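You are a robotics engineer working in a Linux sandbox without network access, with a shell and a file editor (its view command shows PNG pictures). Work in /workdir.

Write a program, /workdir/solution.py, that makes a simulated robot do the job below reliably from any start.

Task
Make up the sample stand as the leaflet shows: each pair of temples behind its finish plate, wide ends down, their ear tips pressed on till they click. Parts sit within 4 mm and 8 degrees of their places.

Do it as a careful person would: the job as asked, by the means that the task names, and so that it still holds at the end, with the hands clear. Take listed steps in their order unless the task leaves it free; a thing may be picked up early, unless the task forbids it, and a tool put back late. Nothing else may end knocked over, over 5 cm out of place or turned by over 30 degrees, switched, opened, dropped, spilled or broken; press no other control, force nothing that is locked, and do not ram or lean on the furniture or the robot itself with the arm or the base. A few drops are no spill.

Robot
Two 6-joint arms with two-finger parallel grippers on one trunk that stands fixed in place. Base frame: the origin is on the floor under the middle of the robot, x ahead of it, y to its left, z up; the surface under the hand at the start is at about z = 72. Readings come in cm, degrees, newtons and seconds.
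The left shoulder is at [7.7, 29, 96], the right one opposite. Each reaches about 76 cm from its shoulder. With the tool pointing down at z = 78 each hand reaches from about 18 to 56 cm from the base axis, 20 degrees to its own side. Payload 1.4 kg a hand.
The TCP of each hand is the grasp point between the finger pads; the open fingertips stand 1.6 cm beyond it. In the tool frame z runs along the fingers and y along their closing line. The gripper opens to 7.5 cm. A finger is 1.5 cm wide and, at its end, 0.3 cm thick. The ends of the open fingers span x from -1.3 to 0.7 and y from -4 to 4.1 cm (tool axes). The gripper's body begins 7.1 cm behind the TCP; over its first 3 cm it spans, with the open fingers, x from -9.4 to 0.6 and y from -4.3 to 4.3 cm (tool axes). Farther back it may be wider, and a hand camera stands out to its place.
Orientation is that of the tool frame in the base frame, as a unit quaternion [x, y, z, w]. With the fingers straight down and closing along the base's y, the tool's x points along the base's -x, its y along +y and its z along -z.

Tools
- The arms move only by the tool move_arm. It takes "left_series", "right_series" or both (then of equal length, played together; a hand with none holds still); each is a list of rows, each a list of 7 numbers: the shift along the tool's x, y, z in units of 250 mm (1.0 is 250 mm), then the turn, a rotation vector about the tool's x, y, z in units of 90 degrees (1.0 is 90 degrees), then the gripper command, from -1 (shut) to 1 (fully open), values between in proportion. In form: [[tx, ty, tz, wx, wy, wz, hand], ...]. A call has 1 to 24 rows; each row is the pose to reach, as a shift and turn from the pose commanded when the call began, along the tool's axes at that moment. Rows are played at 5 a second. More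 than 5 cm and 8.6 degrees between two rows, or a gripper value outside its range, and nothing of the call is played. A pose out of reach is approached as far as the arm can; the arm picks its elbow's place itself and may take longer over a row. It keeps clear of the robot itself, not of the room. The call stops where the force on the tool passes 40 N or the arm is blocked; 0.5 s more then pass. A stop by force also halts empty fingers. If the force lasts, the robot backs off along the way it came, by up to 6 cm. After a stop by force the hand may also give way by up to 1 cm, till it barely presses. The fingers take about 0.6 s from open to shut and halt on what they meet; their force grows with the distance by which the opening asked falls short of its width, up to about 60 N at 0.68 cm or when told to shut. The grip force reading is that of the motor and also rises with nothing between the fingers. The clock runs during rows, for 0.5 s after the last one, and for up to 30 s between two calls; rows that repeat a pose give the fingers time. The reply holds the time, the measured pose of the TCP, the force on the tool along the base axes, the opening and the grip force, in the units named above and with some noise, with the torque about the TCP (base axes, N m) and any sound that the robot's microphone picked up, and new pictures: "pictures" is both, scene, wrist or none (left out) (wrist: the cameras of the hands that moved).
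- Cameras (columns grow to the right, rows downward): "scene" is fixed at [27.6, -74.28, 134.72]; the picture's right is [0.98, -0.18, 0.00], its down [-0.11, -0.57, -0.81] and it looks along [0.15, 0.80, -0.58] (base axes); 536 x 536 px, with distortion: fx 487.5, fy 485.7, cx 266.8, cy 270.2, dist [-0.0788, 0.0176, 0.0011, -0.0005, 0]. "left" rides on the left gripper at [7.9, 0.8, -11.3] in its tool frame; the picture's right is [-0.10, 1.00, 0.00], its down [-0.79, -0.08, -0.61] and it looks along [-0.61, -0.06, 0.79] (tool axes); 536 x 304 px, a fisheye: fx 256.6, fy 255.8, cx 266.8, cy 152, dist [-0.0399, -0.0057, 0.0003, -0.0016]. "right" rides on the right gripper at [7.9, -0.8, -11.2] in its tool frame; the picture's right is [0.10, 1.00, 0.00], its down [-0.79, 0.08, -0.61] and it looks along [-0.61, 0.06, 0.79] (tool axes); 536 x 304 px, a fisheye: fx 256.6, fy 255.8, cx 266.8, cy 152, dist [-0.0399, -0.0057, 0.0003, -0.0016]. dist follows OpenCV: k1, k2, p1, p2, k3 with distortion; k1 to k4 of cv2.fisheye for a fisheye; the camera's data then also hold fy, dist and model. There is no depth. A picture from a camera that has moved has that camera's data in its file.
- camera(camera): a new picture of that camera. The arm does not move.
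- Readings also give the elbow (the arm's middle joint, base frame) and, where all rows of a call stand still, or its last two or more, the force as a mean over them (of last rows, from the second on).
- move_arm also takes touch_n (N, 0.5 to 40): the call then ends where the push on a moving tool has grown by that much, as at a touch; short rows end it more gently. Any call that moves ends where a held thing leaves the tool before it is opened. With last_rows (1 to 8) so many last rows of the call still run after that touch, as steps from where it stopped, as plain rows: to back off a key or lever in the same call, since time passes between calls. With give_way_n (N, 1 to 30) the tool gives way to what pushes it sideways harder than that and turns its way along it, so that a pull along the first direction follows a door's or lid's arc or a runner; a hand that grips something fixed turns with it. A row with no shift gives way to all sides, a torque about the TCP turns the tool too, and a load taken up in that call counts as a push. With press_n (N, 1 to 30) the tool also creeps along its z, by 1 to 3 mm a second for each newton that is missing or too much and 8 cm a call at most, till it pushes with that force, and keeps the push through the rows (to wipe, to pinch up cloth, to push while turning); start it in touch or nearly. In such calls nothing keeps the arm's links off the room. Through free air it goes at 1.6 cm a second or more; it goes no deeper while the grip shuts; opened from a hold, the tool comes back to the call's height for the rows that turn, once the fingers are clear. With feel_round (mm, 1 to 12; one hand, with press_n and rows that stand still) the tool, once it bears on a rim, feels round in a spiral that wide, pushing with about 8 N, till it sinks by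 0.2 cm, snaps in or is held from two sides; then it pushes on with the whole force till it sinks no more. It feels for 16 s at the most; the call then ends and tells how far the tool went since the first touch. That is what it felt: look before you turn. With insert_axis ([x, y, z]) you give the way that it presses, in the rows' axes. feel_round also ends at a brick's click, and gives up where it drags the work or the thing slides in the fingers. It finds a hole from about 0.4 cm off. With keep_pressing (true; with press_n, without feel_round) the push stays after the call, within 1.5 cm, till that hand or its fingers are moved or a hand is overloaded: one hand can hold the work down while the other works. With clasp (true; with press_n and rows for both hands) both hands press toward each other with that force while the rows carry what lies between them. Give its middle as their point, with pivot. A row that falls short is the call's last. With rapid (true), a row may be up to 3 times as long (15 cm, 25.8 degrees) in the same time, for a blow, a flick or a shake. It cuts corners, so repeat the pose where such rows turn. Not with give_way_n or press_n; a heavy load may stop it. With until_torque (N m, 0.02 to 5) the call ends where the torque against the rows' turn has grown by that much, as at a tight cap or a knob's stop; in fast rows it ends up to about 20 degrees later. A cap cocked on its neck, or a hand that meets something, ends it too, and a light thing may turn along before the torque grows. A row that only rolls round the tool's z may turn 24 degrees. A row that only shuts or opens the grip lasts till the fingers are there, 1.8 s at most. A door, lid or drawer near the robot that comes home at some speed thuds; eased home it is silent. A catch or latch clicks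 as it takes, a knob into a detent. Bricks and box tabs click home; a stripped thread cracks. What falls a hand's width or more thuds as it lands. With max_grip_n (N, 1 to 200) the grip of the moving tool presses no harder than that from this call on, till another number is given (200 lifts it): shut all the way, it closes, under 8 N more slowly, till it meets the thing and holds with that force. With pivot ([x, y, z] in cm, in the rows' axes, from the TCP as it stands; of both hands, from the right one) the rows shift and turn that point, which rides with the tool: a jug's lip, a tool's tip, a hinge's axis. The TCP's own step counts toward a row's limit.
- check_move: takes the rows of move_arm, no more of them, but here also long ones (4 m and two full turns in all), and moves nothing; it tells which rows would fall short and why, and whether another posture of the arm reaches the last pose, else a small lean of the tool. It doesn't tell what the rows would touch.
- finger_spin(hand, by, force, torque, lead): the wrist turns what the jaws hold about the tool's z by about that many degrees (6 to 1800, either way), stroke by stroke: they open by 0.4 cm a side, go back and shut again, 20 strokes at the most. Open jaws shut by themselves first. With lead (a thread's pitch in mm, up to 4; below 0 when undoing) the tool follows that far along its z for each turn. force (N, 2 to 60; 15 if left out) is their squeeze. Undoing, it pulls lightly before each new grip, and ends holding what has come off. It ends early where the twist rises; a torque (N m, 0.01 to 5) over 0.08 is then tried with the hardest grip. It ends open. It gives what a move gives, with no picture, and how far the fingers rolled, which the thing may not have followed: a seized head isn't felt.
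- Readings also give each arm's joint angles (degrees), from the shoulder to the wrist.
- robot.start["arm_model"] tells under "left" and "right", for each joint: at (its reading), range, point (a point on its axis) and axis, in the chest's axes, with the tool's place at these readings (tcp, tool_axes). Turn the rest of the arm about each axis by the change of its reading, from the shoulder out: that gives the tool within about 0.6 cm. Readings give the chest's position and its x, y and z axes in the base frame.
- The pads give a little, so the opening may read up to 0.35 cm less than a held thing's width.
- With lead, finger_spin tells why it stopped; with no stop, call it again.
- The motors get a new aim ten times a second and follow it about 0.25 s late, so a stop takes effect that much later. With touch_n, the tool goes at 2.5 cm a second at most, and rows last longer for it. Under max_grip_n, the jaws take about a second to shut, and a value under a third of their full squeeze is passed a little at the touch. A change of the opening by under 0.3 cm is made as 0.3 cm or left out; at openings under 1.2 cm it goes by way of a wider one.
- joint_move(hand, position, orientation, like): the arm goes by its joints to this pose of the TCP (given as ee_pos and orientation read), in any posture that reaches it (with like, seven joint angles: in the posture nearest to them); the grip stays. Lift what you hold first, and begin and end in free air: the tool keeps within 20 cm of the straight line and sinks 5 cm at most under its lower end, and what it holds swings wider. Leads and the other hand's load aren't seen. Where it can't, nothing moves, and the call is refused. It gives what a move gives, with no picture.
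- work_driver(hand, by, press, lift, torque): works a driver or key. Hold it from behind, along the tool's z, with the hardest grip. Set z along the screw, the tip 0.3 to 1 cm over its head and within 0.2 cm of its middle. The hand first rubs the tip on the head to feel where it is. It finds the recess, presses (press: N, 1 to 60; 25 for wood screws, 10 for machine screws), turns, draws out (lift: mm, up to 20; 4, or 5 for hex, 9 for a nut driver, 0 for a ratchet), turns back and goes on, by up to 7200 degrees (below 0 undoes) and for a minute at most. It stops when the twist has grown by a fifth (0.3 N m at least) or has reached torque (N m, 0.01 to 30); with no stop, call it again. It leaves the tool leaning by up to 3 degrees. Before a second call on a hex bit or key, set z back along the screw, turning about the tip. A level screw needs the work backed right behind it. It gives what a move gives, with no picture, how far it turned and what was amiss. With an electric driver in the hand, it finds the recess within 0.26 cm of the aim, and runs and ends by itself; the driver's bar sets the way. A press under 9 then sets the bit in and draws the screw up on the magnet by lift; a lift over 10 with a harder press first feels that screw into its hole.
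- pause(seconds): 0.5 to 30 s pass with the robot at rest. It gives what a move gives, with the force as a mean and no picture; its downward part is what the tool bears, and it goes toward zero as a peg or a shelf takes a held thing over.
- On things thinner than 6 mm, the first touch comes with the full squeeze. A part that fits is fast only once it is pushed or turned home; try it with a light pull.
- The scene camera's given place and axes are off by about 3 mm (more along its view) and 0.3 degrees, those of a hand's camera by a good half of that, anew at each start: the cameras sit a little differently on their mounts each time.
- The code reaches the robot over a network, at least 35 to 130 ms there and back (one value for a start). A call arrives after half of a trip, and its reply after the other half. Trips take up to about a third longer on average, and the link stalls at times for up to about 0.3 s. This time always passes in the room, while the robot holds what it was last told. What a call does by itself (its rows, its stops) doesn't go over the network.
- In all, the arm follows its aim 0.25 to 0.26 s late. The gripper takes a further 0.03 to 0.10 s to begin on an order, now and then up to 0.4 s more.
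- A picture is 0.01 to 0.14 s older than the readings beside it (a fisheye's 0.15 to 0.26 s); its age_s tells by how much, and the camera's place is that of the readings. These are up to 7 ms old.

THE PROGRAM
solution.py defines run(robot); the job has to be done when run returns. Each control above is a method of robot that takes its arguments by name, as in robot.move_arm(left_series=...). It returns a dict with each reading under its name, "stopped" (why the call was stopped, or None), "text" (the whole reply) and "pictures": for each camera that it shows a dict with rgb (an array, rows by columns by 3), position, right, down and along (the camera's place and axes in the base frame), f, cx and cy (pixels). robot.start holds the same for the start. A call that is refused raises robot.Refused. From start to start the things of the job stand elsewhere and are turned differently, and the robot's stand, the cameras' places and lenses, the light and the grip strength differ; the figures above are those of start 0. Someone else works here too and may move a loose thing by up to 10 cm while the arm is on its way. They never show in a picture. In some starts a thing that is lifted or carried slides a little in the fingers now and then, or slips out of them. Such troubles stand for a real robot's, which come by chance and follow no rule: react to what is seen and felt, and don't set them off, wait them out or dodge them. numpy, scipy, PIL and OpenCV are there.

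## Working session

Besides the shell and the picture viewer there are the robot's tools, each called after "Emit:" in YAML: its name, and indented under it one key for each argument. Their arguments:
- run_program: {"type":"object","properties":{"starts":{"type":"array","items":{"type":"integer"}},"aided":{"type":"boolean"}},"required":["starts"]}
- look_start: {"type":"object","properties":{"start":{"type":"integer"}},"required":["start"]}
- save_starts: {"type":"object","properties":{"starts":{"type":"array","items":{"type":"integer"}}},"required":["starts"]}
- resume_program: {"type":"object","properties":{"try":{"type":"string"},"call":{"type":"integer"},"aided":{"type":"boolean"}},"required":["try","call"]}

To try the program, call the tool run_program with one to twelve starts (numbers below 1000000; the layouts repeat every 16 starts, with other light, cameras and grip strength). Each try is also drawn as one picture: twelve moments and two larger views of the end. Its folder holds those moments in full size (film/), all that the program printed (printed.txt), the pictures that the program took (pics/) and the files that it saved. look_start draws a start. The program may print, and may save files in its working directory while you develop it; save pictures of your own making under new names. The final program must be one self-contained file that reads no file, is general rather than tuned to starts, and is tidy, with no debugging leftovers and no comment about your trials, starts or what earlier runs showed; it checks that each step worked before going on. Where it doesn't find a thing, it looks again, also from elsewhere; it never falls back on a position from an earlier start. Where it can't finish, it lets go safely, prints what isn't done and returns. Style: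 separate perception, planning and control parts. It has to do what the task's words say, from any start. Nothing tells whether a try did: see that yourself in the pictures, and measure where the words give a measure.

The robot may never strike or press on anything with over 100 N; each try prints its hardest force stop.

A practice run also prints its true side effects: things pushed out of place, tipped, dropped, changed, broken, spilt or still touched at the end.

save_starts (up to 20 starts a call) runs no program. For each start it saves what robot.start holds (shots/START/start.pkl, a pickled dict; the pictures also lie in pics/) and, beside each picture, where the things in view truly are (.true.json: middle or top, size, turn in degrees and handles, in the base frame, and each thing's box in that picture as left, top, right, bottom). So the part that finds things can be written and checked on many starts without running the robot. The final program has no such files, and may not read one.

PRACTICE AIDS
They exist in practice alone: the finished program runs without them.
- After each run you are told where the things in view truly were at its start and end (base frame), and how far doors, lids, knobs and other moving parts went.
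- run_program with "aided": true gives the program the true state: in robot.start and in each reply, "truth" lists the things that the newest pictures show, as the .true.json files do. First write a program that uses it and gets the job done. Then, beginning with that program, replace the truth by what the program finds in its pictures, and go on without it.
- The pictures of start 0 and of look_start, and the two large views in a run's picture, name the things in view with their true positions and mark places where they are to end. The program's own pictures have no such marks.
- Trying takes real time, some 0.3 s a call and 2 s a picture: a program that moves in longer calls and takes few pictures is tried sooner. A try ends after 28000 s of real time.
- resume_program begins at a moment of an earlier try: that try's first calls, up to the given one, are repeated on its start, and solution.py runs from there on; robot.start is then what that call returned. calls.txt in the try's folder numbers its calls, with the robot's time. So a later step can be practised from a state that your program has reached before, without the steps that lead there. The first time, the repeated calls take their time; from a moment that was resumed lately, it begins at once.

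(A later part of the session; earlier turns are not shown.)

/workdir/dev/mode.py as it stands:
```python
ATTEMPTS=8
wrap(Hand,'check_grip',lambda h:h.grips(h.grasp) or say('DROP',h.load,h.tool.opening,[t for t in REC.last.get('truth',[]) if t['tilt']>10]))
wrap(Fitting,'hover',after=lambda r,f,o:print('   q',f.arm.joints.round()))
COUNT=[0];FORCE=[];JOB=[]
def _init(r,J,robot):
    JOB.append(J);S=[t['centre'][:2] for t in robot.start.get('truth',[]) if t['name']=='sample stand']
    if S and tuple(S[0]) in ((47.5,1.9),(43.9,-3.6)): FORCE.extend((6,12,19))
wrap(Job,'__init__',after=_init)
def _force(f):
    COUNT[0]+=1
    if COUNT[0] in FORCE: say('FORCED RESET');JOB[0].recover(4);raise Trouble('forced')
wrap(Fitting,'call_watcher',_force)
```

```bash
cd /workdir; cat src/22_belief.py; sed -n 1,373p src/24_world.py
```

```text
# ======================================================================================
# Perception: where things are, and how sure that is
# ======================================================================================

def twists_at(place):
    """For a shift along and a turn about each axis of a pose: the shift of the base origin and the turn (radians)."""
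    axes = place[:3, :3].T
    spins = np.radians(axes)
    return np.block([[axes, np.zeros((3, 3))], [np.cross(place[:3, 3], spins), spins]])


class Frame:
    """A pose relative to a parent, with six numbers in the belief for its error."""

    def __init__(self, belief, local, parent=None, shape=None, colour=None):
        self.local, self.parent, self.shape, self.colour = local, parent, shape, colour
        self.index = slice(6 * len(belief.frames), 6 * len(belief.frames) + 6)
        belief.frames.append(self)
        belief.covariance = np.pad(belief.covariance, (0, 6))

    @property
    def world(self):
        return self.local if self.parent is None else self.parent.world @ self.local

    def correct(self, error):
        self.local = self.local @ pose(error[:3], turn(error[3:]))

    def twists(self):
        return twists_at(self.world)

    def lineage(self):
        return [self] + (self.parent.lineage() if self.parent else [])


class ToolFrame(Frame):
    """A hand's true pose: its reading, corrected by an offset at each joint."""

    def __init__(self, belief, side, base):
        super().__init__(belief, np.eye(4), base)
        self.side, self.offsets, self.joints, self.opening = side, np.zeros(6), np.zeros(6), 7.5

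    def correct(self, error):
        self.offsets = self.offsets + error
        self.local = forward(self.side, self.joints + self.offsets)

    def twists(self):
        _, points, axes = chain(self.side, self.joints + self.offsets)
        spins = np.radians(axes)
        return np.hstack([np.cross(apply(self.parent.world, points), spins), spins])


class Support:
    """How well a picture bears out a frame's edges, from 0 to 1."""

    def __init__(self, view, votes):
        self.count, self.mean = len(votes), votes.mean()
        groups = [votes[view["lengthwise"] == way] for way in (True, False)]
        self.weakest = min([group.mean() for group in groups if len(group) >= 20], default=self.mean)
        self.pinned = all(group.sum() > max(10, 0.35 * len(group)) for group in groups)  # by its sides and by its ends


def backing(support):
    """How many edges bear out a fit."""
    return sum(each.mean * each.count for each in support.values())


class Belief:
    """All frames and the covariance of their errors, improved by fitting edges in pictures."""

    def __init__(self):
        self.frames = []
        self.covariance = np.zeros((0, 0))
        self.random = np.random.default_rng(0)

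    def doubt(self, frame, spread):
        self.covariance[frame.index, frame.index] += np.diag(np.square(spread))

    def doubt_about(self, frame, place, spread):
        """Allows for shifts along and turns about the axes of another pose."""
        model = np.linalg.solve(twists_at(frame.world).T, twists_at(place).T) * spread
        self.covariance[frame.index, frame.index] += model @ model.T

    def keep_doubt(self, frame, reference, spread):
        """Lets a frame's place against another one be no surer than this."""
        model = np.linalg.solve(frame.twists().T, self.relative_twists(frame, reference).T)
        self.doubt(frame, np.sqrt(np.maximum(np.square(spread) - np.diag(model @ self.covariance @ model.T), 0)))

    def forget(self, frame, spread):
        self.covariance[frame.index, :] = self.covariance[:, frame.index] = 0
        self.doubt(frame, spread)

    def correct(self, error):
        for frame in self.frames:
            frame.correct(error[frame.index])

    def snapshot(self):
        return self.covariance.copy(), [dict(vars(frame)) for frame in self.frames]

    def restore(self, snapshot):
        self.covariance = snapshot[0].copy()
        for frame, state in zip(self.frames, snapshot[1]):
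            vars(frame).update(state)

    def relative_twists(self, frame, reference):
        """How every error moves a frame against another one."""
        twists = np.zeros((len(self.covariance), 6))
        for sign, start in ((1, frame), (-1, reference)):
            for link in start.lineage() if start else []:
                twists[link.index] += sign * link.twists()
        return twists

    def sensitivity(self, frame, reference, points, directions):
        """How every error moves points of a frame along directions, against the reference."""
        return np.hstack([directions, np.cross(points, directions)]) @ self.relative_twists(frame, reference).T

    def observe(self, model, gaps, noise):
        """Takes in plain measurements: model @ error = gaps."""
        shared = self.covariance @ model.T
        gain = shared @ np.linalg.inv(model @ shared + np.diag(np.broadcast_to(noise, len(gaps)) ** 2))
        self.covariance -= gain @ shared.T
        self.correct(gain @ gaps)

    def reparent(self, frame, parent):
        """Keeps a frame where it is, but has it ride on another one from now on."""
        change = np.eye(len(self.covariance))
        change[frame.index] = np.linalg.solve(frame.twists().T, self.relative_twists(frame, parent).T)
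        self.covariance = change @ self.covariance @ change.T
        frame.local, frame.parent = inverse(parent.world) @ frame.world, parent

    def visible_edges(self, picture, camera, frame, screens):
        """A frame's edges in view: their pixels, normals, half widths, kinds and sensitivities."""
        eye, world = camera.world, frame.world
        edges = frame.shape.edges(apply(inverse(world), eye[:3, 3]))
        points = apply(world, edges["point"])
        shown = picture.inside(picture.project(apply(inverse(eye), points)), 5)
        for owner, place, solids, margin in screens:
            if shown.any() and not (owner is frame and isinstance(frame.shape, Rod)):
                local = apply(inverse(place), np.vstack([eye[:3, 3], points[shown]]))
                near = -0.02 if owner in (frame, frame.parent) else margin
                shown[shown] = ~np.any([solid.hides(local[0], local[1:], near) for solid in solids], 0)
        edges, points = edges[shown], points[shown]
        nudged = picture.project(apply(inverse(eye), points + 0.01 * np.vstack([np.zeros(3), np.eye(3)])[:, None]))
        pixels, slopes = nudged[0], np.moveaxis(nudged[1:] - nudged[0], 0, 2) / 0.01
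        along, outward = (np.einsum("nij,nj->ni", slopes, edges[key] @ world[:3, :3].T) for key in ("along", "outward"))
        normals = unit(along[:, ::-1] * (1, -1))
        across = (normals * outward).sum(1)
        normals *= np.where(across < 0, -1, 1)[:, None]
        half = edges["half"] * np.where(edges["kind"] == END, np.linalg.norm(along, axis=1), np.abs(across))
        model = self.sensitivity(frame, camera, points, np.einsum("ni,nij->nj", normals, slopes))
        density = np.clip(np.linalg.norm(along, axis=1) * 0.3 / 4, 0.02, 1)
        noise = np.where(edges["kind"] >= END, 0.45, 0.9 / np.sqrt(density))
        return dict(pixels=pixels, normals=normals, half=half, kind=edges["kind"], model=model, noise=noise,
                    lengthwise=np.abs(edges["along"][:, 0]) > 0.7)

    def match(self, picture, camera, frames, screens, widest):
        """One round of edge search. Gives the error found, what it takes off the covariance, and the support."""
        views = [(frame, self.visible_edges(picture, camera, frame, screens)) for frame in frames]
        views = [(frame, view) for frame, view in views if len(view["kind"]) >= 4 or DASH in view["kind"]]
        if not views:
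            return 0 * self.covariance[0], 0, {}
        values, vectors = np.linalg.eigh(self.covariance)
        root = vectors * np.sqrt(np.maximum(values, 0))
        found = []
        for frame, view in views:
            reach = np.clip(2 + 3.5 * np.linalg.norm(view["model"] @ root, axis=1), 2.5, widest)
            search = dash_candidates if isinstance(frame.shape, Dashes) else edge_candidates
            found.append(search(picture, view["pixels"], view["normals"], view["half"], view["kind"], frame.colour, reach))
        model, noise = (np.concatenate([view[key] for _, view in views]) for key in ("model", "noise"))
        shifts, worth = (np.vstack(column) for column in zip(*found))
        model = model @ root
        values, vectors = np.linalg.eigh(model.T @ model)
        basis = vectors[:, values > min(0.02, values[-1] / 2)][:, -24:]
        model, root = model @ basis, root @ basis
        z, weight, support = best_shift(model, shifts, worth, noise, self.random)
        identity = np.eye(len(z))
        gained = root @ (identity - np.linalg.inv(identity + (model.T * weight) @ model)) @ root.T
        parts = np.split(support, np.cumsum([len(view["kind"]) for _, view in views])[:-1])
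        return root @ z, gained, {frame: Support(view, part) for (frame, view), part in zip(views, parts)}

# ======================================================================================
# Perception: the things of the job
# ======================================================================================

TABLE = 72.0
FINISHES = ("gold", "nickel", "copper", "black")
TIP_FOR = dict(zip(FINISHES, ("brown", "blue", "green", "red")))
COLUMN = dict(zip(FINISHES, (-10.8, -3.6, 3.6, 10.8)))
ROW = 2.6
LOWER_TIER, UPPER_TIER = 2.8, 3.8
STAND_SIZE = (29.2, 10.4)
BEVEL = 0.15  # the stand's lowest strip lies in its own shadow
STAND_SHAPE = Prism([(-5.2, BEVEL), (5.2, BEVEL), (5.2, UPPER_TIER), (0, UPPER_TIER), (0, LOWER_TIER), (-5.2, LOWER_TIER)],
                    29.2, [[0, 1, 4, 5], [1, 2, 3, 4]])
LEAFLET_SHAPE = Prism([(0, 0), (15, 0), (15, 25.8)], 42.4, spacing=0.8, padding=1.2)
RACK_FLOOR = 1.2
TIP_DEPTH = 2.45
SWAY_LIMIT = 0.31
FIXTURE_PLAY = np.array([0.25, 0.25, 0, 0, 0, 0.8])  # seen from afar, one fixture tells little of where another is
PAD = np.array([-0.3, 0, 0.5])
MID_POSTURE = np.array([5, 25, 85, 70, 90, 0.0])  # the readings place the tool best around here
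EIGHT_HOLES = list(itertools.product((-4.8, -1.6, 1.6, 4.8), (-2, 2)))


class Trouble(Exception):
    """A step did not work."""


class Gone(Trouble):
    """Fixtures are not where they were."""

    def __init__(self, fixtures):
        super().__init__(f"the {fixtures[0]} is not where it was")
        self.fixtures = fixtures


class Kind:
    """One kind of part and its rack. A part's frame is at the middle of its lower end."""

    def __init__(self, name, shape, size, colours, rack, holes, play):
        self.name, self.shape, self.colours, self.holes, self.play = name, shape, colours, holes, play
        self.width, self.thickness, self.length = size
        self.rack_size = rack
        self.facings = [np.eye(4), HALF_TURN] if isinstance(shape, Rod) else [np.eye(4)]


TEMPLE = Kind("temple", Rod([(0, 0.3, 0.1), (6.2, 0.27, 0.1), (7.3, 0.19, 0.1), (10.2, 0.18, 0.1), (10.4, 0.07, 0.05)], 5),
              (0.6, 0.2, 10.4), 2 * FINISHES, (13.35, 8.05, 3.1), EIGHT_HOLES, (0.03, 0.03, 0.01, 1.8, 0.4, 2))
TIP = Kind("ear tip", Rod([(0, 0.37, 0.27), (2.4, 0.39, 0.28), (4.2, 0.5, 0.35), (4.8, 0.49, 0.35), (5.3, 0.35, 0.25),
                           (5.55, 0.12, 0.09)], 2.5),
           (1.0, 0.7, 5.6), 2 * tuple(TIP_FOR.values()), (13.4, 8.05, 2.45), EIGHT_HOLES, (0.02, 0.02, 0.01, 0.5, 0.5, 1))
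PLATE = Kind("plate", block(4, 0.3, 3.2, spacing=0.25), (4.0, 0.3, 3.2), FINISHES, (12.5, 8.05, 1.85),
             list(itertools.product((-2.7, 2.7), (-2, 2))), (0.02, 0.02, 0.01, 0.7, 0.1, 0.4))
KINDS = (TEMPLE, TIP, PLATE)


class Fixture(Frame):
    """A thing that stands on the table: the stand, a rack or the leaflet."""

    def __init__(self, belief, name, shape, colour, kind=None):
        super().__init__(belief, np.eye(4), None, shape, colour)
        self.name, self.kind = name, kind
        self.found = self.known = False
        self.seen_by = ()

    def __str__(self):
        return self.name


class Seat:
    """A place for a part: its pose when home, how far that lies below the mouth, and the colour that belongs there."""

    def __init__(self, kind, frame, position, depth, colour=None):
        self.kind, self.frame, self.local, self.depth, self.colour = kind, frame, pose(position), depth, colour

    @property
    def world(self):
        return self.frame.world @ self.local

    @property
    def fixture(self):
        return self.frame.lineage()[-1]


@functools.cache
def tip_seat(temple):
    return Seat(TIP, temple, (0, 0, TEMPLE.length - TIP_DEPTH), TIP_DEPTH, TIP_FOR[temple.colour])


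class Part(Frame):
    def __init__(self, belief, seat, colour):
        super().__init__(belief, seat.local, seat.frame, seat.kind.shape, colour)
        self.kind, self.seat, self.lost = seat.kind, seat, False
        belief.doubt(self, self.kind.play)

    @property
    def found(self):
        return not self.lost and all(link.found for link in self.lineage() if isinstance(link, Fixture))

    @property
    def stack(self):
        """The part, and the one that it sits on."""
        return [link for link in self.lineage() if isinstance(link, Part)]

    def __str__(self):
        return f"{self.colour} {self.kind.name}"


def upright_place(tip):
    """An ear tip's pose on a temple that stands straight in its slot."""
    return tip.parent.seat.world @ tip.seat.local


def sway(tip):
    """How far an ear tip's middle lies behind its place, as its temple leans in the slot."""
    return apply(inverse(upright_place(tip)) @ tip.world, TIP.length / 2 * Z)[1]


@functools.cache
def solids_at(tenths):
    return [Solid(piece) for piece in gripper_pieces(tenths / 10)]


def gripper_solids(opening):
    return solids_at(round(10 * opening))


class World:
    """What is known of the arms, the stand, the racks and the parts."""

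    def __init__(self):
        self.belief = belief = Belief()
        self.tools, self.cameras, self.greys, self.seen_from = {}, {}, {}, {}
        for side in SIDES:
            tool = self.tools[side] = ToolFrame(belief, side, Frame(belief, np.eye(4)))
            tool.shape = OpenFingers()
            self.cameras[side] = Frame(belief, CAMERA_MOUNT[side], tool)
            belief.doubt(self.cameras[side], [0.16] * 6)
        self.stand = Fixture(belief, "stand", STAND_SHAPE, "tan")
        self.leaflet = Fixture(belief, "leaflet", LEAFLET_SHAPE, "white")
        self.racks = {kind: Fixture(belief, kind.name + " rack", block(*kind.rack_size, foot=0.04), "grey", kind) for kind in KINDS}
        self.fixtures = [self.stand, *self.racks.values(), self.leaflet]
        self.seats = [Seat(kind, rack, (x, y, RACK_FLOOR), kind.rack_size[2] - RACK_FLOOR)
                      for kind, rack in self.racks.items() for x, y in kind.holes]
        colours = itertools.chain(*(kind.colours for kind in KINDS))
        self.parts = [Part(belief, seat, colour) for seat, colour in zip(self.seats, colours)]
        for finish, x in COLUMN.items():
            self.seats += [Seat(TEMPLE, self.stand, (x + offset, ROW, 2.0), UPPER_TIER - 2.0, finish) for offset in (-1.6, 1.6)]
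            self.seats.append(Seat(PLATE, self.stand, (x, -ROW, 2.0), LOWER_TIER - 2.0, finish))
        self.slots = Frame(belief, np.eye(4), self.stand)
        self.focus = self.stand  # the fixture that is being worked at
        self.forget_places()

    def forget_places(self):
        """Drops all that has been learnt of the arms' errors and of where the fixtures stand."""
        belief = self.belief
        for fixture in self.fixtures:
            fixture.found, fixture.seen_by = False, ()
        for side, tool in self.tools.items():
            joints, tool.offsets, tool.parent.local = tool.joints, np.zeros(6), np.eye(4)
            belief.forget(tool.parent, (2, 0.7, 1, 0, 0, 0))
            belief.forget(tool, (0.8, 1.3, 1.3, 3.5, 1.5, 2.3))
            self.read_joints(side, MID_POSTURE)
            tcp = np.tile(tool.world[:3, 3], (3, 1))
            belief.observe(belief.sensitivity(tool, None, tcp, np.eye(3)), np.zeros(3), 0.6)
            self.read_joints(side, joints)

    @property
    def linked(self):
        """Whether both hands have seen the same thing, so that each knows where the other's finds lie."""
        return any(len(set(fixture.seen_by)) == 2 for fixture in self.fixtures if fixture is not self.leaflet)

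    @property
    def things(self):
        """The fixtures and parts whose places are known."""
        return [thing for thing in self.fixtures + self.parts if thing.found]

    @property
    def missing(self):
        """The fixtures that have to be found before the work can go on."""
        return [fixture for fixture in self.fixtures if not fixture.found and (fixture is self.stand or self.contents(fixture))]

    def part_in(self, seat):
        return next((part for part in self.parts if part.seat is seat), None)

    def free_seats(self, kind):
        return [seat for seat in self.seats if seat.kind is kind and seat.fixture.found and not self.part_in(seat)]

    def contents(self, fixture):
        return [part for part in self.parts if fixture in part.lineage()]

    def read_joints(self, side, joints):
        self.tools[side].joints = joints
        self.tools[side].correct(np.zeros(6))

    def joints_to(self, side, place):
        """The joint readings at which the tool truly has this pose, or None."""
        tool = self.tools[side]
        joints = joints_for(side, inverse(tool.parent.world) @ place)
        return None if joints is None else joints - tool.offsets

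    def tool_at(self, side, joints):
        tool = self.tools[side]
        return tool.parent.world @ forward(side, joints + tool.offsets)

    def screens(self, camera):
        """Everything that can hide an edge: owner, pose, solids and margin."""
        screens = [(thing, thing.world, thing.shape.solids, 0.08) for thing in self.things]
        for side, tool in self.tools.items():
            own = side == camera
            screens.append((tool, tool.world, gripper_solids(tool.opening)[:7 if own else None], 0.12 if own else 0.4))
        return screens

    def pixels(self, picture, points):
        return picture.project(apply(inverse(self.cameras[picture.name].world), points))

    def in_sight(self, picture, points, margin, but=()):
        """Which points the picture shows, if anything but the given owners can hide them."""
        shown = picture.inside(self.pixels(picture, points))
        for owner, place, solids, _ in self.screens(picture.name):
            if owner not in but:
                local = apply(inverse(place), np.vstack([self.cameras[picture.name].world[:3, 3], points[shown]]))
                shown[shown] = ~np.any([solid.hides(local[0], local[1:], margin) for solid in solids], 0)
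        return shown

    def colours_at(self, picture, points):
        return picture.at(self.pixels(picture, points)[:, None])[:, 0] if len(points) else np.zeros((0, 3))

    def balance(self, picture):
        """Takes the table's grey as the measure of the picture's colours."""
        points = np.array(list(itertools.product(np.arange(32, 72, 1.5), np.arange(-30, 33, 1.5), [TABLE])))
        picture.grey = self.greys.get(picture.name, picture.grey)
        colours = self.colours_at(picture, points[self.in_sight(picture, points, 0.4)])
        greyish = colours[(np.abs(colours) < (0.5, 0.12, 0.12)).all(1)]
        if len(greyish) > 15:
            picture.grey = self.greys[picture.name] = picture.grey + np.median(greyish, 0)

    def receive(self, side, data):
        """Makes a picture ready for fitting, and allows for the arms' travel since the last one."""
        picture = Picture(side, data)
        self.read_joints(side, joints_for(side, picture.stated_pose @ inverse(CAMERA_MOUNT[side])))
        for tool in self.tools.values():
            travel = np.abs(tool.joints - self.seen_from.get(tool.side, tool.joints)).max()
            self.seen_from[tool.side] = tool.joints
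            self.belief.doubt(tool, [min(0.03 + min(0.2 * travel, 0.04) + 0.008 * travel, 0.3)] * 6)
            self.belief.doubt(tool.parent, [min(0.01 + 0.003 * travel, 0.12)] * 3 + [0] * 3)
        self.balance(picture)
        return picture

    def fit(self, picture, frames, widths=(22, 5), screens=None):
        """Fits frames to a picture. Gives the support for each one in view."""
        gained, support = 0, {}
        for widest in widths:
            error, gained, support = self.belief.match(picture, self.cameras[picture.name], frames,
                                                       self.screens(picture.name) if screens is None else screens, widest)
            self.belief.correct(error)
        self.belief.covariance -= gained
        return support

    def calibrate_mount(self, picture):
        """Finds how the camera sits on its hand from the open fingers."""
        self.fit(picture, [self.tools[picture.name]], (12, 3), [])

    def landmarks(self):
        """The stand, the racks, and the parts that stand in them without much play."""
        fixtures = [fixture for fixture in self.fixtures if fixture.found and fixture is not self.leaflet]
        return fixtures + [part for part in self.parts if part.kind is not TEMPLE and part.parent in fixtures and part.parent.known]

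    def open_slots(self, picture):
        """The mouths of the stand's empty temple slots that a picture shows in full."""
        mouths = [seat.local[:3, 3] + seat.depth * Z for seat in self.free_seats(TEMPLE) if seat.frame is self.stand]
        return Dashes([mouth for mouth in mouths if self.stand.known and self.in_sight(
            picture, apply(self.stand.world, mouth + np.outer(np.linspace(-0.7, 0.7, 7), X)), 0.2, [self.stand]).all()])

    def amiss(self, picture, support, least):
        """The fixtures near by that a picture bears out less than that; the one being worked at has to fit better."""
        eye, poor = self.cameras[picture.name].world[:3, 3], []
        for fixture in self.fixtures:
            distance = np.linalg.norm(fixture.world[:3, 3] - eye)
            if fixture in support and support[fixture].count > 70 and distance < 38:
                fit = min(support[fixture].mean, support[fixture].weakest + 0.15)
                if fixture.kind and distance < 20:  # from so close, a rack's grey edges are too soft to tell
                    fit = max(fit, np.mean([support[part].mean for part in self.contents(fixture) if part in support] or [1]))
                if fit < least + 0.1 * (fixture is self.focus):
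                    poor.append(fixture)
        return poor

    def track(self, picture, subjects=(), widths=(22, 5)):
        """Fits landmarks and subjects to a picture and gives their support.

        A poor fit is tried again with more leeway. Where that fails too, nothing is taken from the picture.
        """
        belief = self.belief
        for fixture in self.fixtures:
            if fixture is not self.focus:
                belief.keep_doubt(fixture, self.focus, FIXTURE_PLAY)
        self.slots.shape = self.open_slots(picture)
        frames = list(dict.fromkeys([*self.landmarks(), self.slots, *subjects]))
        before = belief.snapshot()
        support = self.fit(picture, frames, widths)
        for leeway in (1, 2.5):
            poor, best = self.amiss(picture, support, 0.28), belief.snapshot()
            if not poor:
                break
            belief.restore(before)
            belief.doubt(self.tools[picture.name], [0.4 * leeway] * 6)
            for fixture in poor:
                belief.doubt(fixture, 2 * leeway * FIXTURE_PLAY)
            wider = self.fit(picture, frames, (35, 10, 3))
            if backing(wider) > 1.1 * backing(support):
                support = wider
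            else:
                belief.restore(best)
        gone = self.amiss(picture, support, 0.15)
        if gone:
            belief.restore(before)
            raise Gone(gone)
        return support

    def refind(self, picture, temple):
        """Allows for a standing temple having tipped to another lean, if a picture bears that out clearly better."""
        before = self.belief.snapshot()
        old = self.belief.match(picture, self.cameras[picture.name], [temple], self.screens(picture.name), 3)[2].get(temple)
        if old and old.count >= 12 and old.mean < 0.4:
            self.stand_in(temple, temple.seat)
            new = self.fit(picture, [temple]).get(temple)
            if not new or new.mean < old.mean + 0.14:
                self.belief.restore(before)

    def loosen(self, fixture):
        """Allows for a fixture having been nudged."""
        self.belief.doubt(fixture, (0.06, 0.06, 0, 0, 0, 0.2))

    def expect_changes_at(self, seat):
        """Allows for what may have happened around a seat since it was last seen. Gives the parts there."""
        self.focus = seat.fixture
        self.loosen(seat.fixture)
        near = [part for part in self.contents(seat.fixture) if np.linalg.norm((part.world - seat.world)[:2, 3]) < (11 if seat.kind is TIP else 5.8)]
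        for part in near:
            self.stand_in(part, part.seat, turn_of(part.local) / 2)
        return sorted(near, key=lambda part: np.linalg.norm((part.world - seat.world)[:2, 3]))

    def take_into(self, part, tool):
        """Has a part ride with a hand, midway between the fingers that have shut on it."""
        self.belief.doubt(part, part.kind.play)
        self.belief.reparent(part, tool)
        part.seat = None
        self.centre_between_fingers(part)

    def centre_between_fingers(self, part):
        tool = part.parent
        point = apply(part.world, [apply(inverse(part.local), PAD)[2] * Z])
        gap = -apply(inverse(tool.world), point)[:, 1]
        self.belief.observe(self.belief.sensitivity(part, tool, point, tool.world[None, :3, 1]), gap, 0.05)

    def rest_on(self, part, seat):
        """Takes in that a held part's foot has come down on the rim of a seat."""
        foot = part.world[None, :3, 3]
        gap = seat.depth - 0.03 - apply(inverse(seat.world), foot)[:, 2]
        self.belief.observe(self.belief.sensitivity(part, seat.frame, foot, Z[None]), gap, 0.06)

    def settle_into(self, part, seat):
        """Takes a part to stand in a seat from now on, leaning as it was last seen."""
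        rotation = seat.frame.world[:3, :3].T @ part.world[:3, :3]
        lean = turn_of(rotation @ about(2, 180 * (rotation[0, 0] < 0)))
        limit = 2 * np.array(part.kind.play[3:])
        self.stand_in(part, seat, np.clip(lean, -limit, limit))

    def stand_in(self, part, seat, lean=(0, 0, 0)):
        """Takes a part to stand in a seat, with all the play that it has there."""
        part.local, part.parent, part.seat = seat.local @ pose(rotation=turn(lean)), seat.frame, seat
        self.belief.forget(part, part.kind.play)
```

```bash
cd /workdir; cat t58.py; echo; cat t57.py; sed -n 1,52p dev/dbg.py | cut -c1-220; sed -n 98,140p dev/dbg.py | cut -c1-220
```

```text
import pickle,glob,sys,numpy as np,re
np.set_printoptions(precision=1,suppress=True,linewidth=200)
for f in sorted(glob.glob('dev/te_%s_*'%sys.argv[1])):
    R=pickle.load(open(f,'rb'));G=[];name=f.split('_',2)[2][:-4]
    old={}
    for l in open('runs/%s/dev.txt'%name):
        m=re.match(r'  (\d+) ([lr]) .*T-e \[([^\]]*)\]',l)
        if m: old[int(m[1]),m[2]]=np.array(m[3].split(),float)
    for r in R:
        if 'gone' in r: print('  gone',r['n'],r['gone']);continue
        if r['own'] and abs(r['pos'][1])<4 and r['e'] is not None and np.abs(r['e']).max()<15:
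            if not G or G[-1][0]!=r['name'] or r["n"]-G[-1][2]>14: G.append([r['name'],r['n'],r['n'],[],[]])
            G[-1][2]=r['n'];G[-1][3].append(r['e']);G[-1][4].append(old.get((r['n'],r['cam'][0]),np.full(3,np.nan)))
    N=np.array([np.median(g[3],0) for g in G]);O=np.array([np.nanmedian(g[4],0) for g in G])
    print(name[-2:],len(G),'rms new',np.sqrt((N**2).mean(0)),'old',np.sqrt(np.nanmean(O**2,0)),' '.join('| %s %d %s(%s)'%(g[0][:2]+g[0].split()[1][:2],g[1],a,b) for g,a,b in zip(G,N,O) if np.abs(a[:2]).max()>1.6))

"""T-e per placement: t57.py tag nmax runs"""
from off import *
import collections
tag=sys.argv[1]
for name in sys.argv[3:]:
    out=[];t0=time.process_time()
    for n,W,pic,subj,r,last,T0 in replay(name,int(sys.argv[2])):
        if not isinstance(r,dict): out.append(dict(n=n,gone=str(r)));continue
        if not subj or not isinstance(subj[0],Part): continue
        p=subj[0];e=err(last,p,W);held=p.seat is None
        rec=dict(n=n,cam=pic.name,name=str(p),held=held,own=held and p.parent.side==pic.name,e=None if e is None else 10*e@W.stand.world[:3,:3],pos=apply(inverse(W.stand.world),p.world[:3,3]),
                 sup=r[p].mean if p in r else None,foc=(r[W.focus].mean,r[W.focus].weakest) if W.focus in r else None,slots=(r[W.slots].mean,r[W.slots].count) if W.slots in r else None)
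        if held and p.kind is TIP and len(subj)>1:
            t=min(subj[1:],key=lambda t:np.linalg.norm((t.world-p.world)[:2,3]));te=err(last,t,W)
            rec['te']=None if te is None else 10*te@W.stand.world[:3,:3]
        out.append(rec)
    pickle.dump(out,open('dev/te_%s_%s.pkl'%(tag,name),'wb'));print(name,'cpu',round(time.process_time()-t0))
import pickle,time,os,traceback
np.set_printoptions(precision=2,suppress=True,linewidth=200)
REPLAY=globals().get('REPLAY')
import builtins
DEV=None
def print(*a,**k):
    if a and str(a[0]).startswith(('Giving','Not done')): builtins.print(*a)
    builtins.print(*a,file=DEV,flush=True)
def read_log(path):
    out=[]
    with open(path,'rb') as f:
        while True:
            try: out.append(pickle.load(f))
            except EOFError: return out
class Rec:
    def __init__(s,robot):
        s.f=open(REPLAY[0],'rb') if REPLAY else None;s.out=open('log.pkl','wb')
        s._r=robot;s.start=pickle.load(s.f)['r'] if s.f else robot.start;s.Refused=robot.Refused;s.n=0;s.last=s.start;s.clock=0
        pickle.dump(dict(r=s.start,call='start',kw={}),s.out)
    def __getattr__(s,name):
        def f(**kw):
            s.n+=1
            if s.f and s.n<=REPLAY[1]:
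                e=pickle.load(s.f)
                while e['call']=='event': e=pickle.load(s.f)
                assert e['call']==name,(s.n,name,e['call']);r=e['r']
                if name=='move_arm':
                    k=list(kw)[0]
                    if k not in e['kw'] or np.shape(kw[k])!=np.shape(e['kw'][k]) or np.abs(np.array(kw[k])-e['kw'][k]).max()>.02: print('REPLAY DIFFERS',s.n)
                if s.n==REPLAY[1]: print('LIVE')
            else: r=getattr(s._r,name)(**kw)
            pickle.dump(dict(call=name,kw=kw,r=r),s.out);s.out.flush();s.last=r;s.clock=r.get('clock',s.clock)
            if r.get('heard'): print('   heard',r['heard'],'call',s.n)
            return r
        return f
def overlay(W,pic,frames,z=2):
    im=cv2.resize(pic.rgb,None,fx=z,fy=z,interpolation=cv2.INTER_CUBIC);cam=W.cameras[pic.name];scr=W.screens(pic.name)
    for f in frames:
        v=W.belief.visible_edges(pic,cam,f,scr)
        if not len(v['kind']): continue
        sh,w=edge_candidates(pic,v['pixels'],v['normals'],v['half'],v['kind'],f.colour,np.full(len(v['kind']),2.5));s=(w*np.exp(-.5*(sh/.8)**2)).max(1)
        for p,w,k in zip(v['pixels'],s,v['kind']): cv2.circle(im,tuple(((p+.5)*z*16-8).astype(int)),26 if k==END else 11,(0,255,0) if w>.2 else (255,0,255),-1,cv2.LINE_AA,4)
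    return im[::-1,::-1] if pic.fisheye else im
def true_of(r,part,W):
    if not isinstance(part,Part): return ''
    c=apply(part.world,[0,0,part.kind.length/2]);T=[t for t in r.get('truth',[]) if part.colour in t['name'] and part.kind.name in t['name']]
    if not T: return ''
    S=[t for t in r['truth'] if t['name']=='sample stand']
    if S: c=c+np.array(S[0]['centre'])-W.stand.world[:3,3]-1.9*Z
    t=min(T,key=lambda t:np.linalg.norm(c-t['centre']))
    return 'T-e %s tilt %s(%.0f) z %s'%((10*(np.array(t['centre'])-c)@W.stand.world[:3,:3]).round(1),t['tilt'],np.degrees(np.arccos(min(1,part.world[2,2]))),t['foot_top_z'][0])
REC=None
DEPTH=[0]
def event(cls,name):
    old=getattr(cls,name) if cls else globals()[name]
    def enc(x):
        if isinstance(x,Frame): return ('F',x.index.start//6)
        if isinstance(x,Seat): return ('S',x.kind.name,x.frame.index.start//6,x.local[:3,3],x.depth,x.colour)
        if isinstance(x,Picture): return ('P',x.name)
        if isinstance(x,dict): return ('P',)
        if isinstance(x,World): return ('W',)
        if isinstance(x,Belief): return ('B',)
        if isinstance(x,(tuple,list)): return ('L',[enc(y) for y in x])
        return ('V',x)
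    def new(*a,**k):
        if not DEPTH[0] and WORLD:
            W=WORLD[0];pickle.dump(dict(call='event',cls=cls and cls.__name__,name=name,a=[enc(x) for x in a],k=k,n=REC.n,known=[f.known for f in W.fixtures],
                arms={h:(t.joints,t.opening) for h,t in W.tools.items()}),REC.out)
        DEPTH[0]+=1
        try: return old(*a,**k)
        finally: DEPTH[0]-=1
    setattr(cls,name,new) if cls else globals().__setitem__(name,new)
WORLD=[]
wrap(Job,'__init__',after=lambda r,J,robot:WORLD.append(J.world))
for n in ('receive','track','fit','calibrate_mount','loosen','take_into','settle_into','rest_on','stand_in','expect_changes_at','refind','forget_places'): event(World,n)
for n in ('doubt','doubt_about','reparent','forget'): event(Belief,n)
for n in ('locate','name_colours'): event(None,n)
wrap(Hand,'slide_stand',lambda h,g,p:say('SLIDE STAND',h.side,g.span,g.tool[:3,3],len(p),np.r_[p[0][:2,3],heading(p[0])],np.r_[p[-1][:2,3],heading(p[-1])]))
#MODE
_run=run
def run(robot):
    global REC,DEV
    DEV=open('dev.txt','w');REC=Rec(robot)
    try: _run(REC)
    except Exception: traceback.print_exc(file=__import__('sys').stdout);raise
    finally: say('END cpu %.0f'%time.process_time())
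```

```bash
cd /workdir && ls && cat mk.sh && wc -l src/*.py
```

```text
__pycache__
an3.py
cam0.py
cl.py
dev
dq.pkl
ed.py
fake.py
feas.py
fin.py
fit1.py
fit2.py
kin0.py
lay.py
ld.py
lib.py
mk.sh
mont.py
off.py
off_vis.py
ov.py
pics
runs
sh.sh
shots
sim.py
solution.py
src
start0
t1.py
t10.py
t11.py
t12.py
t13.py
t14.py
t15.py
t16.py
t17.py
t18.py
t19.py
t2.py
t20.py
t21.py
t22.py
t23.py
t24.py
t25.py
t26.py
t27.py
t28.py
t29.py
t3.py
t30.py
t31.py
t32.py
t33.py
t34.py
t35.py
t36.py
t37.py
t37v.py
t38.py
t39.py
t4.py
t40.py
t41.py
t42.py
t43.py
t44.py
t45.py
t46.py
t47.py
t48.py
t5.py
t50.py
t51.py
t52.py
t53.py
t54.py
t55.py
t56.py
t57.py
t58.py
t59.py
t6.py
t60.py
t61.py
t62.py
t63.py
t64.py
t65.py
t66.py
t67.py
t7.py
t8.py
t9.py
tr.py
trk0.py
v
#!/bin/bash
# ./mk.sh [final | RUN N]; dev/mode.py (if present) is appended to dev builds
cd /workdir
if [ "$1" = final ]; then cat src/*.py > solution.py
elif [ -n "$1" ]; then (cat src/*.py; echo "REPLAY=('$(ls -d /workdir/runs/$1*|head -1)/log.pkl',$2)"; cat dev/dbg.py dev/mode.py 2>/dev/null) > solution.py
else cat src/*.py dev/dbg.py dev/mode.py > solution.py 2>/dev/null; fi
python -m py_compile solution.py
   155 src/10_geometry.py
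   324 src/20_vision.py
   178 src/22_belief.py
   373 src/24_world.py
   198 src/26_search.py
   366 src/30_planning.py
   169 src/40_control.py
   381 src/50_hand.py
   222 src/60_job.py
  2366 total
```

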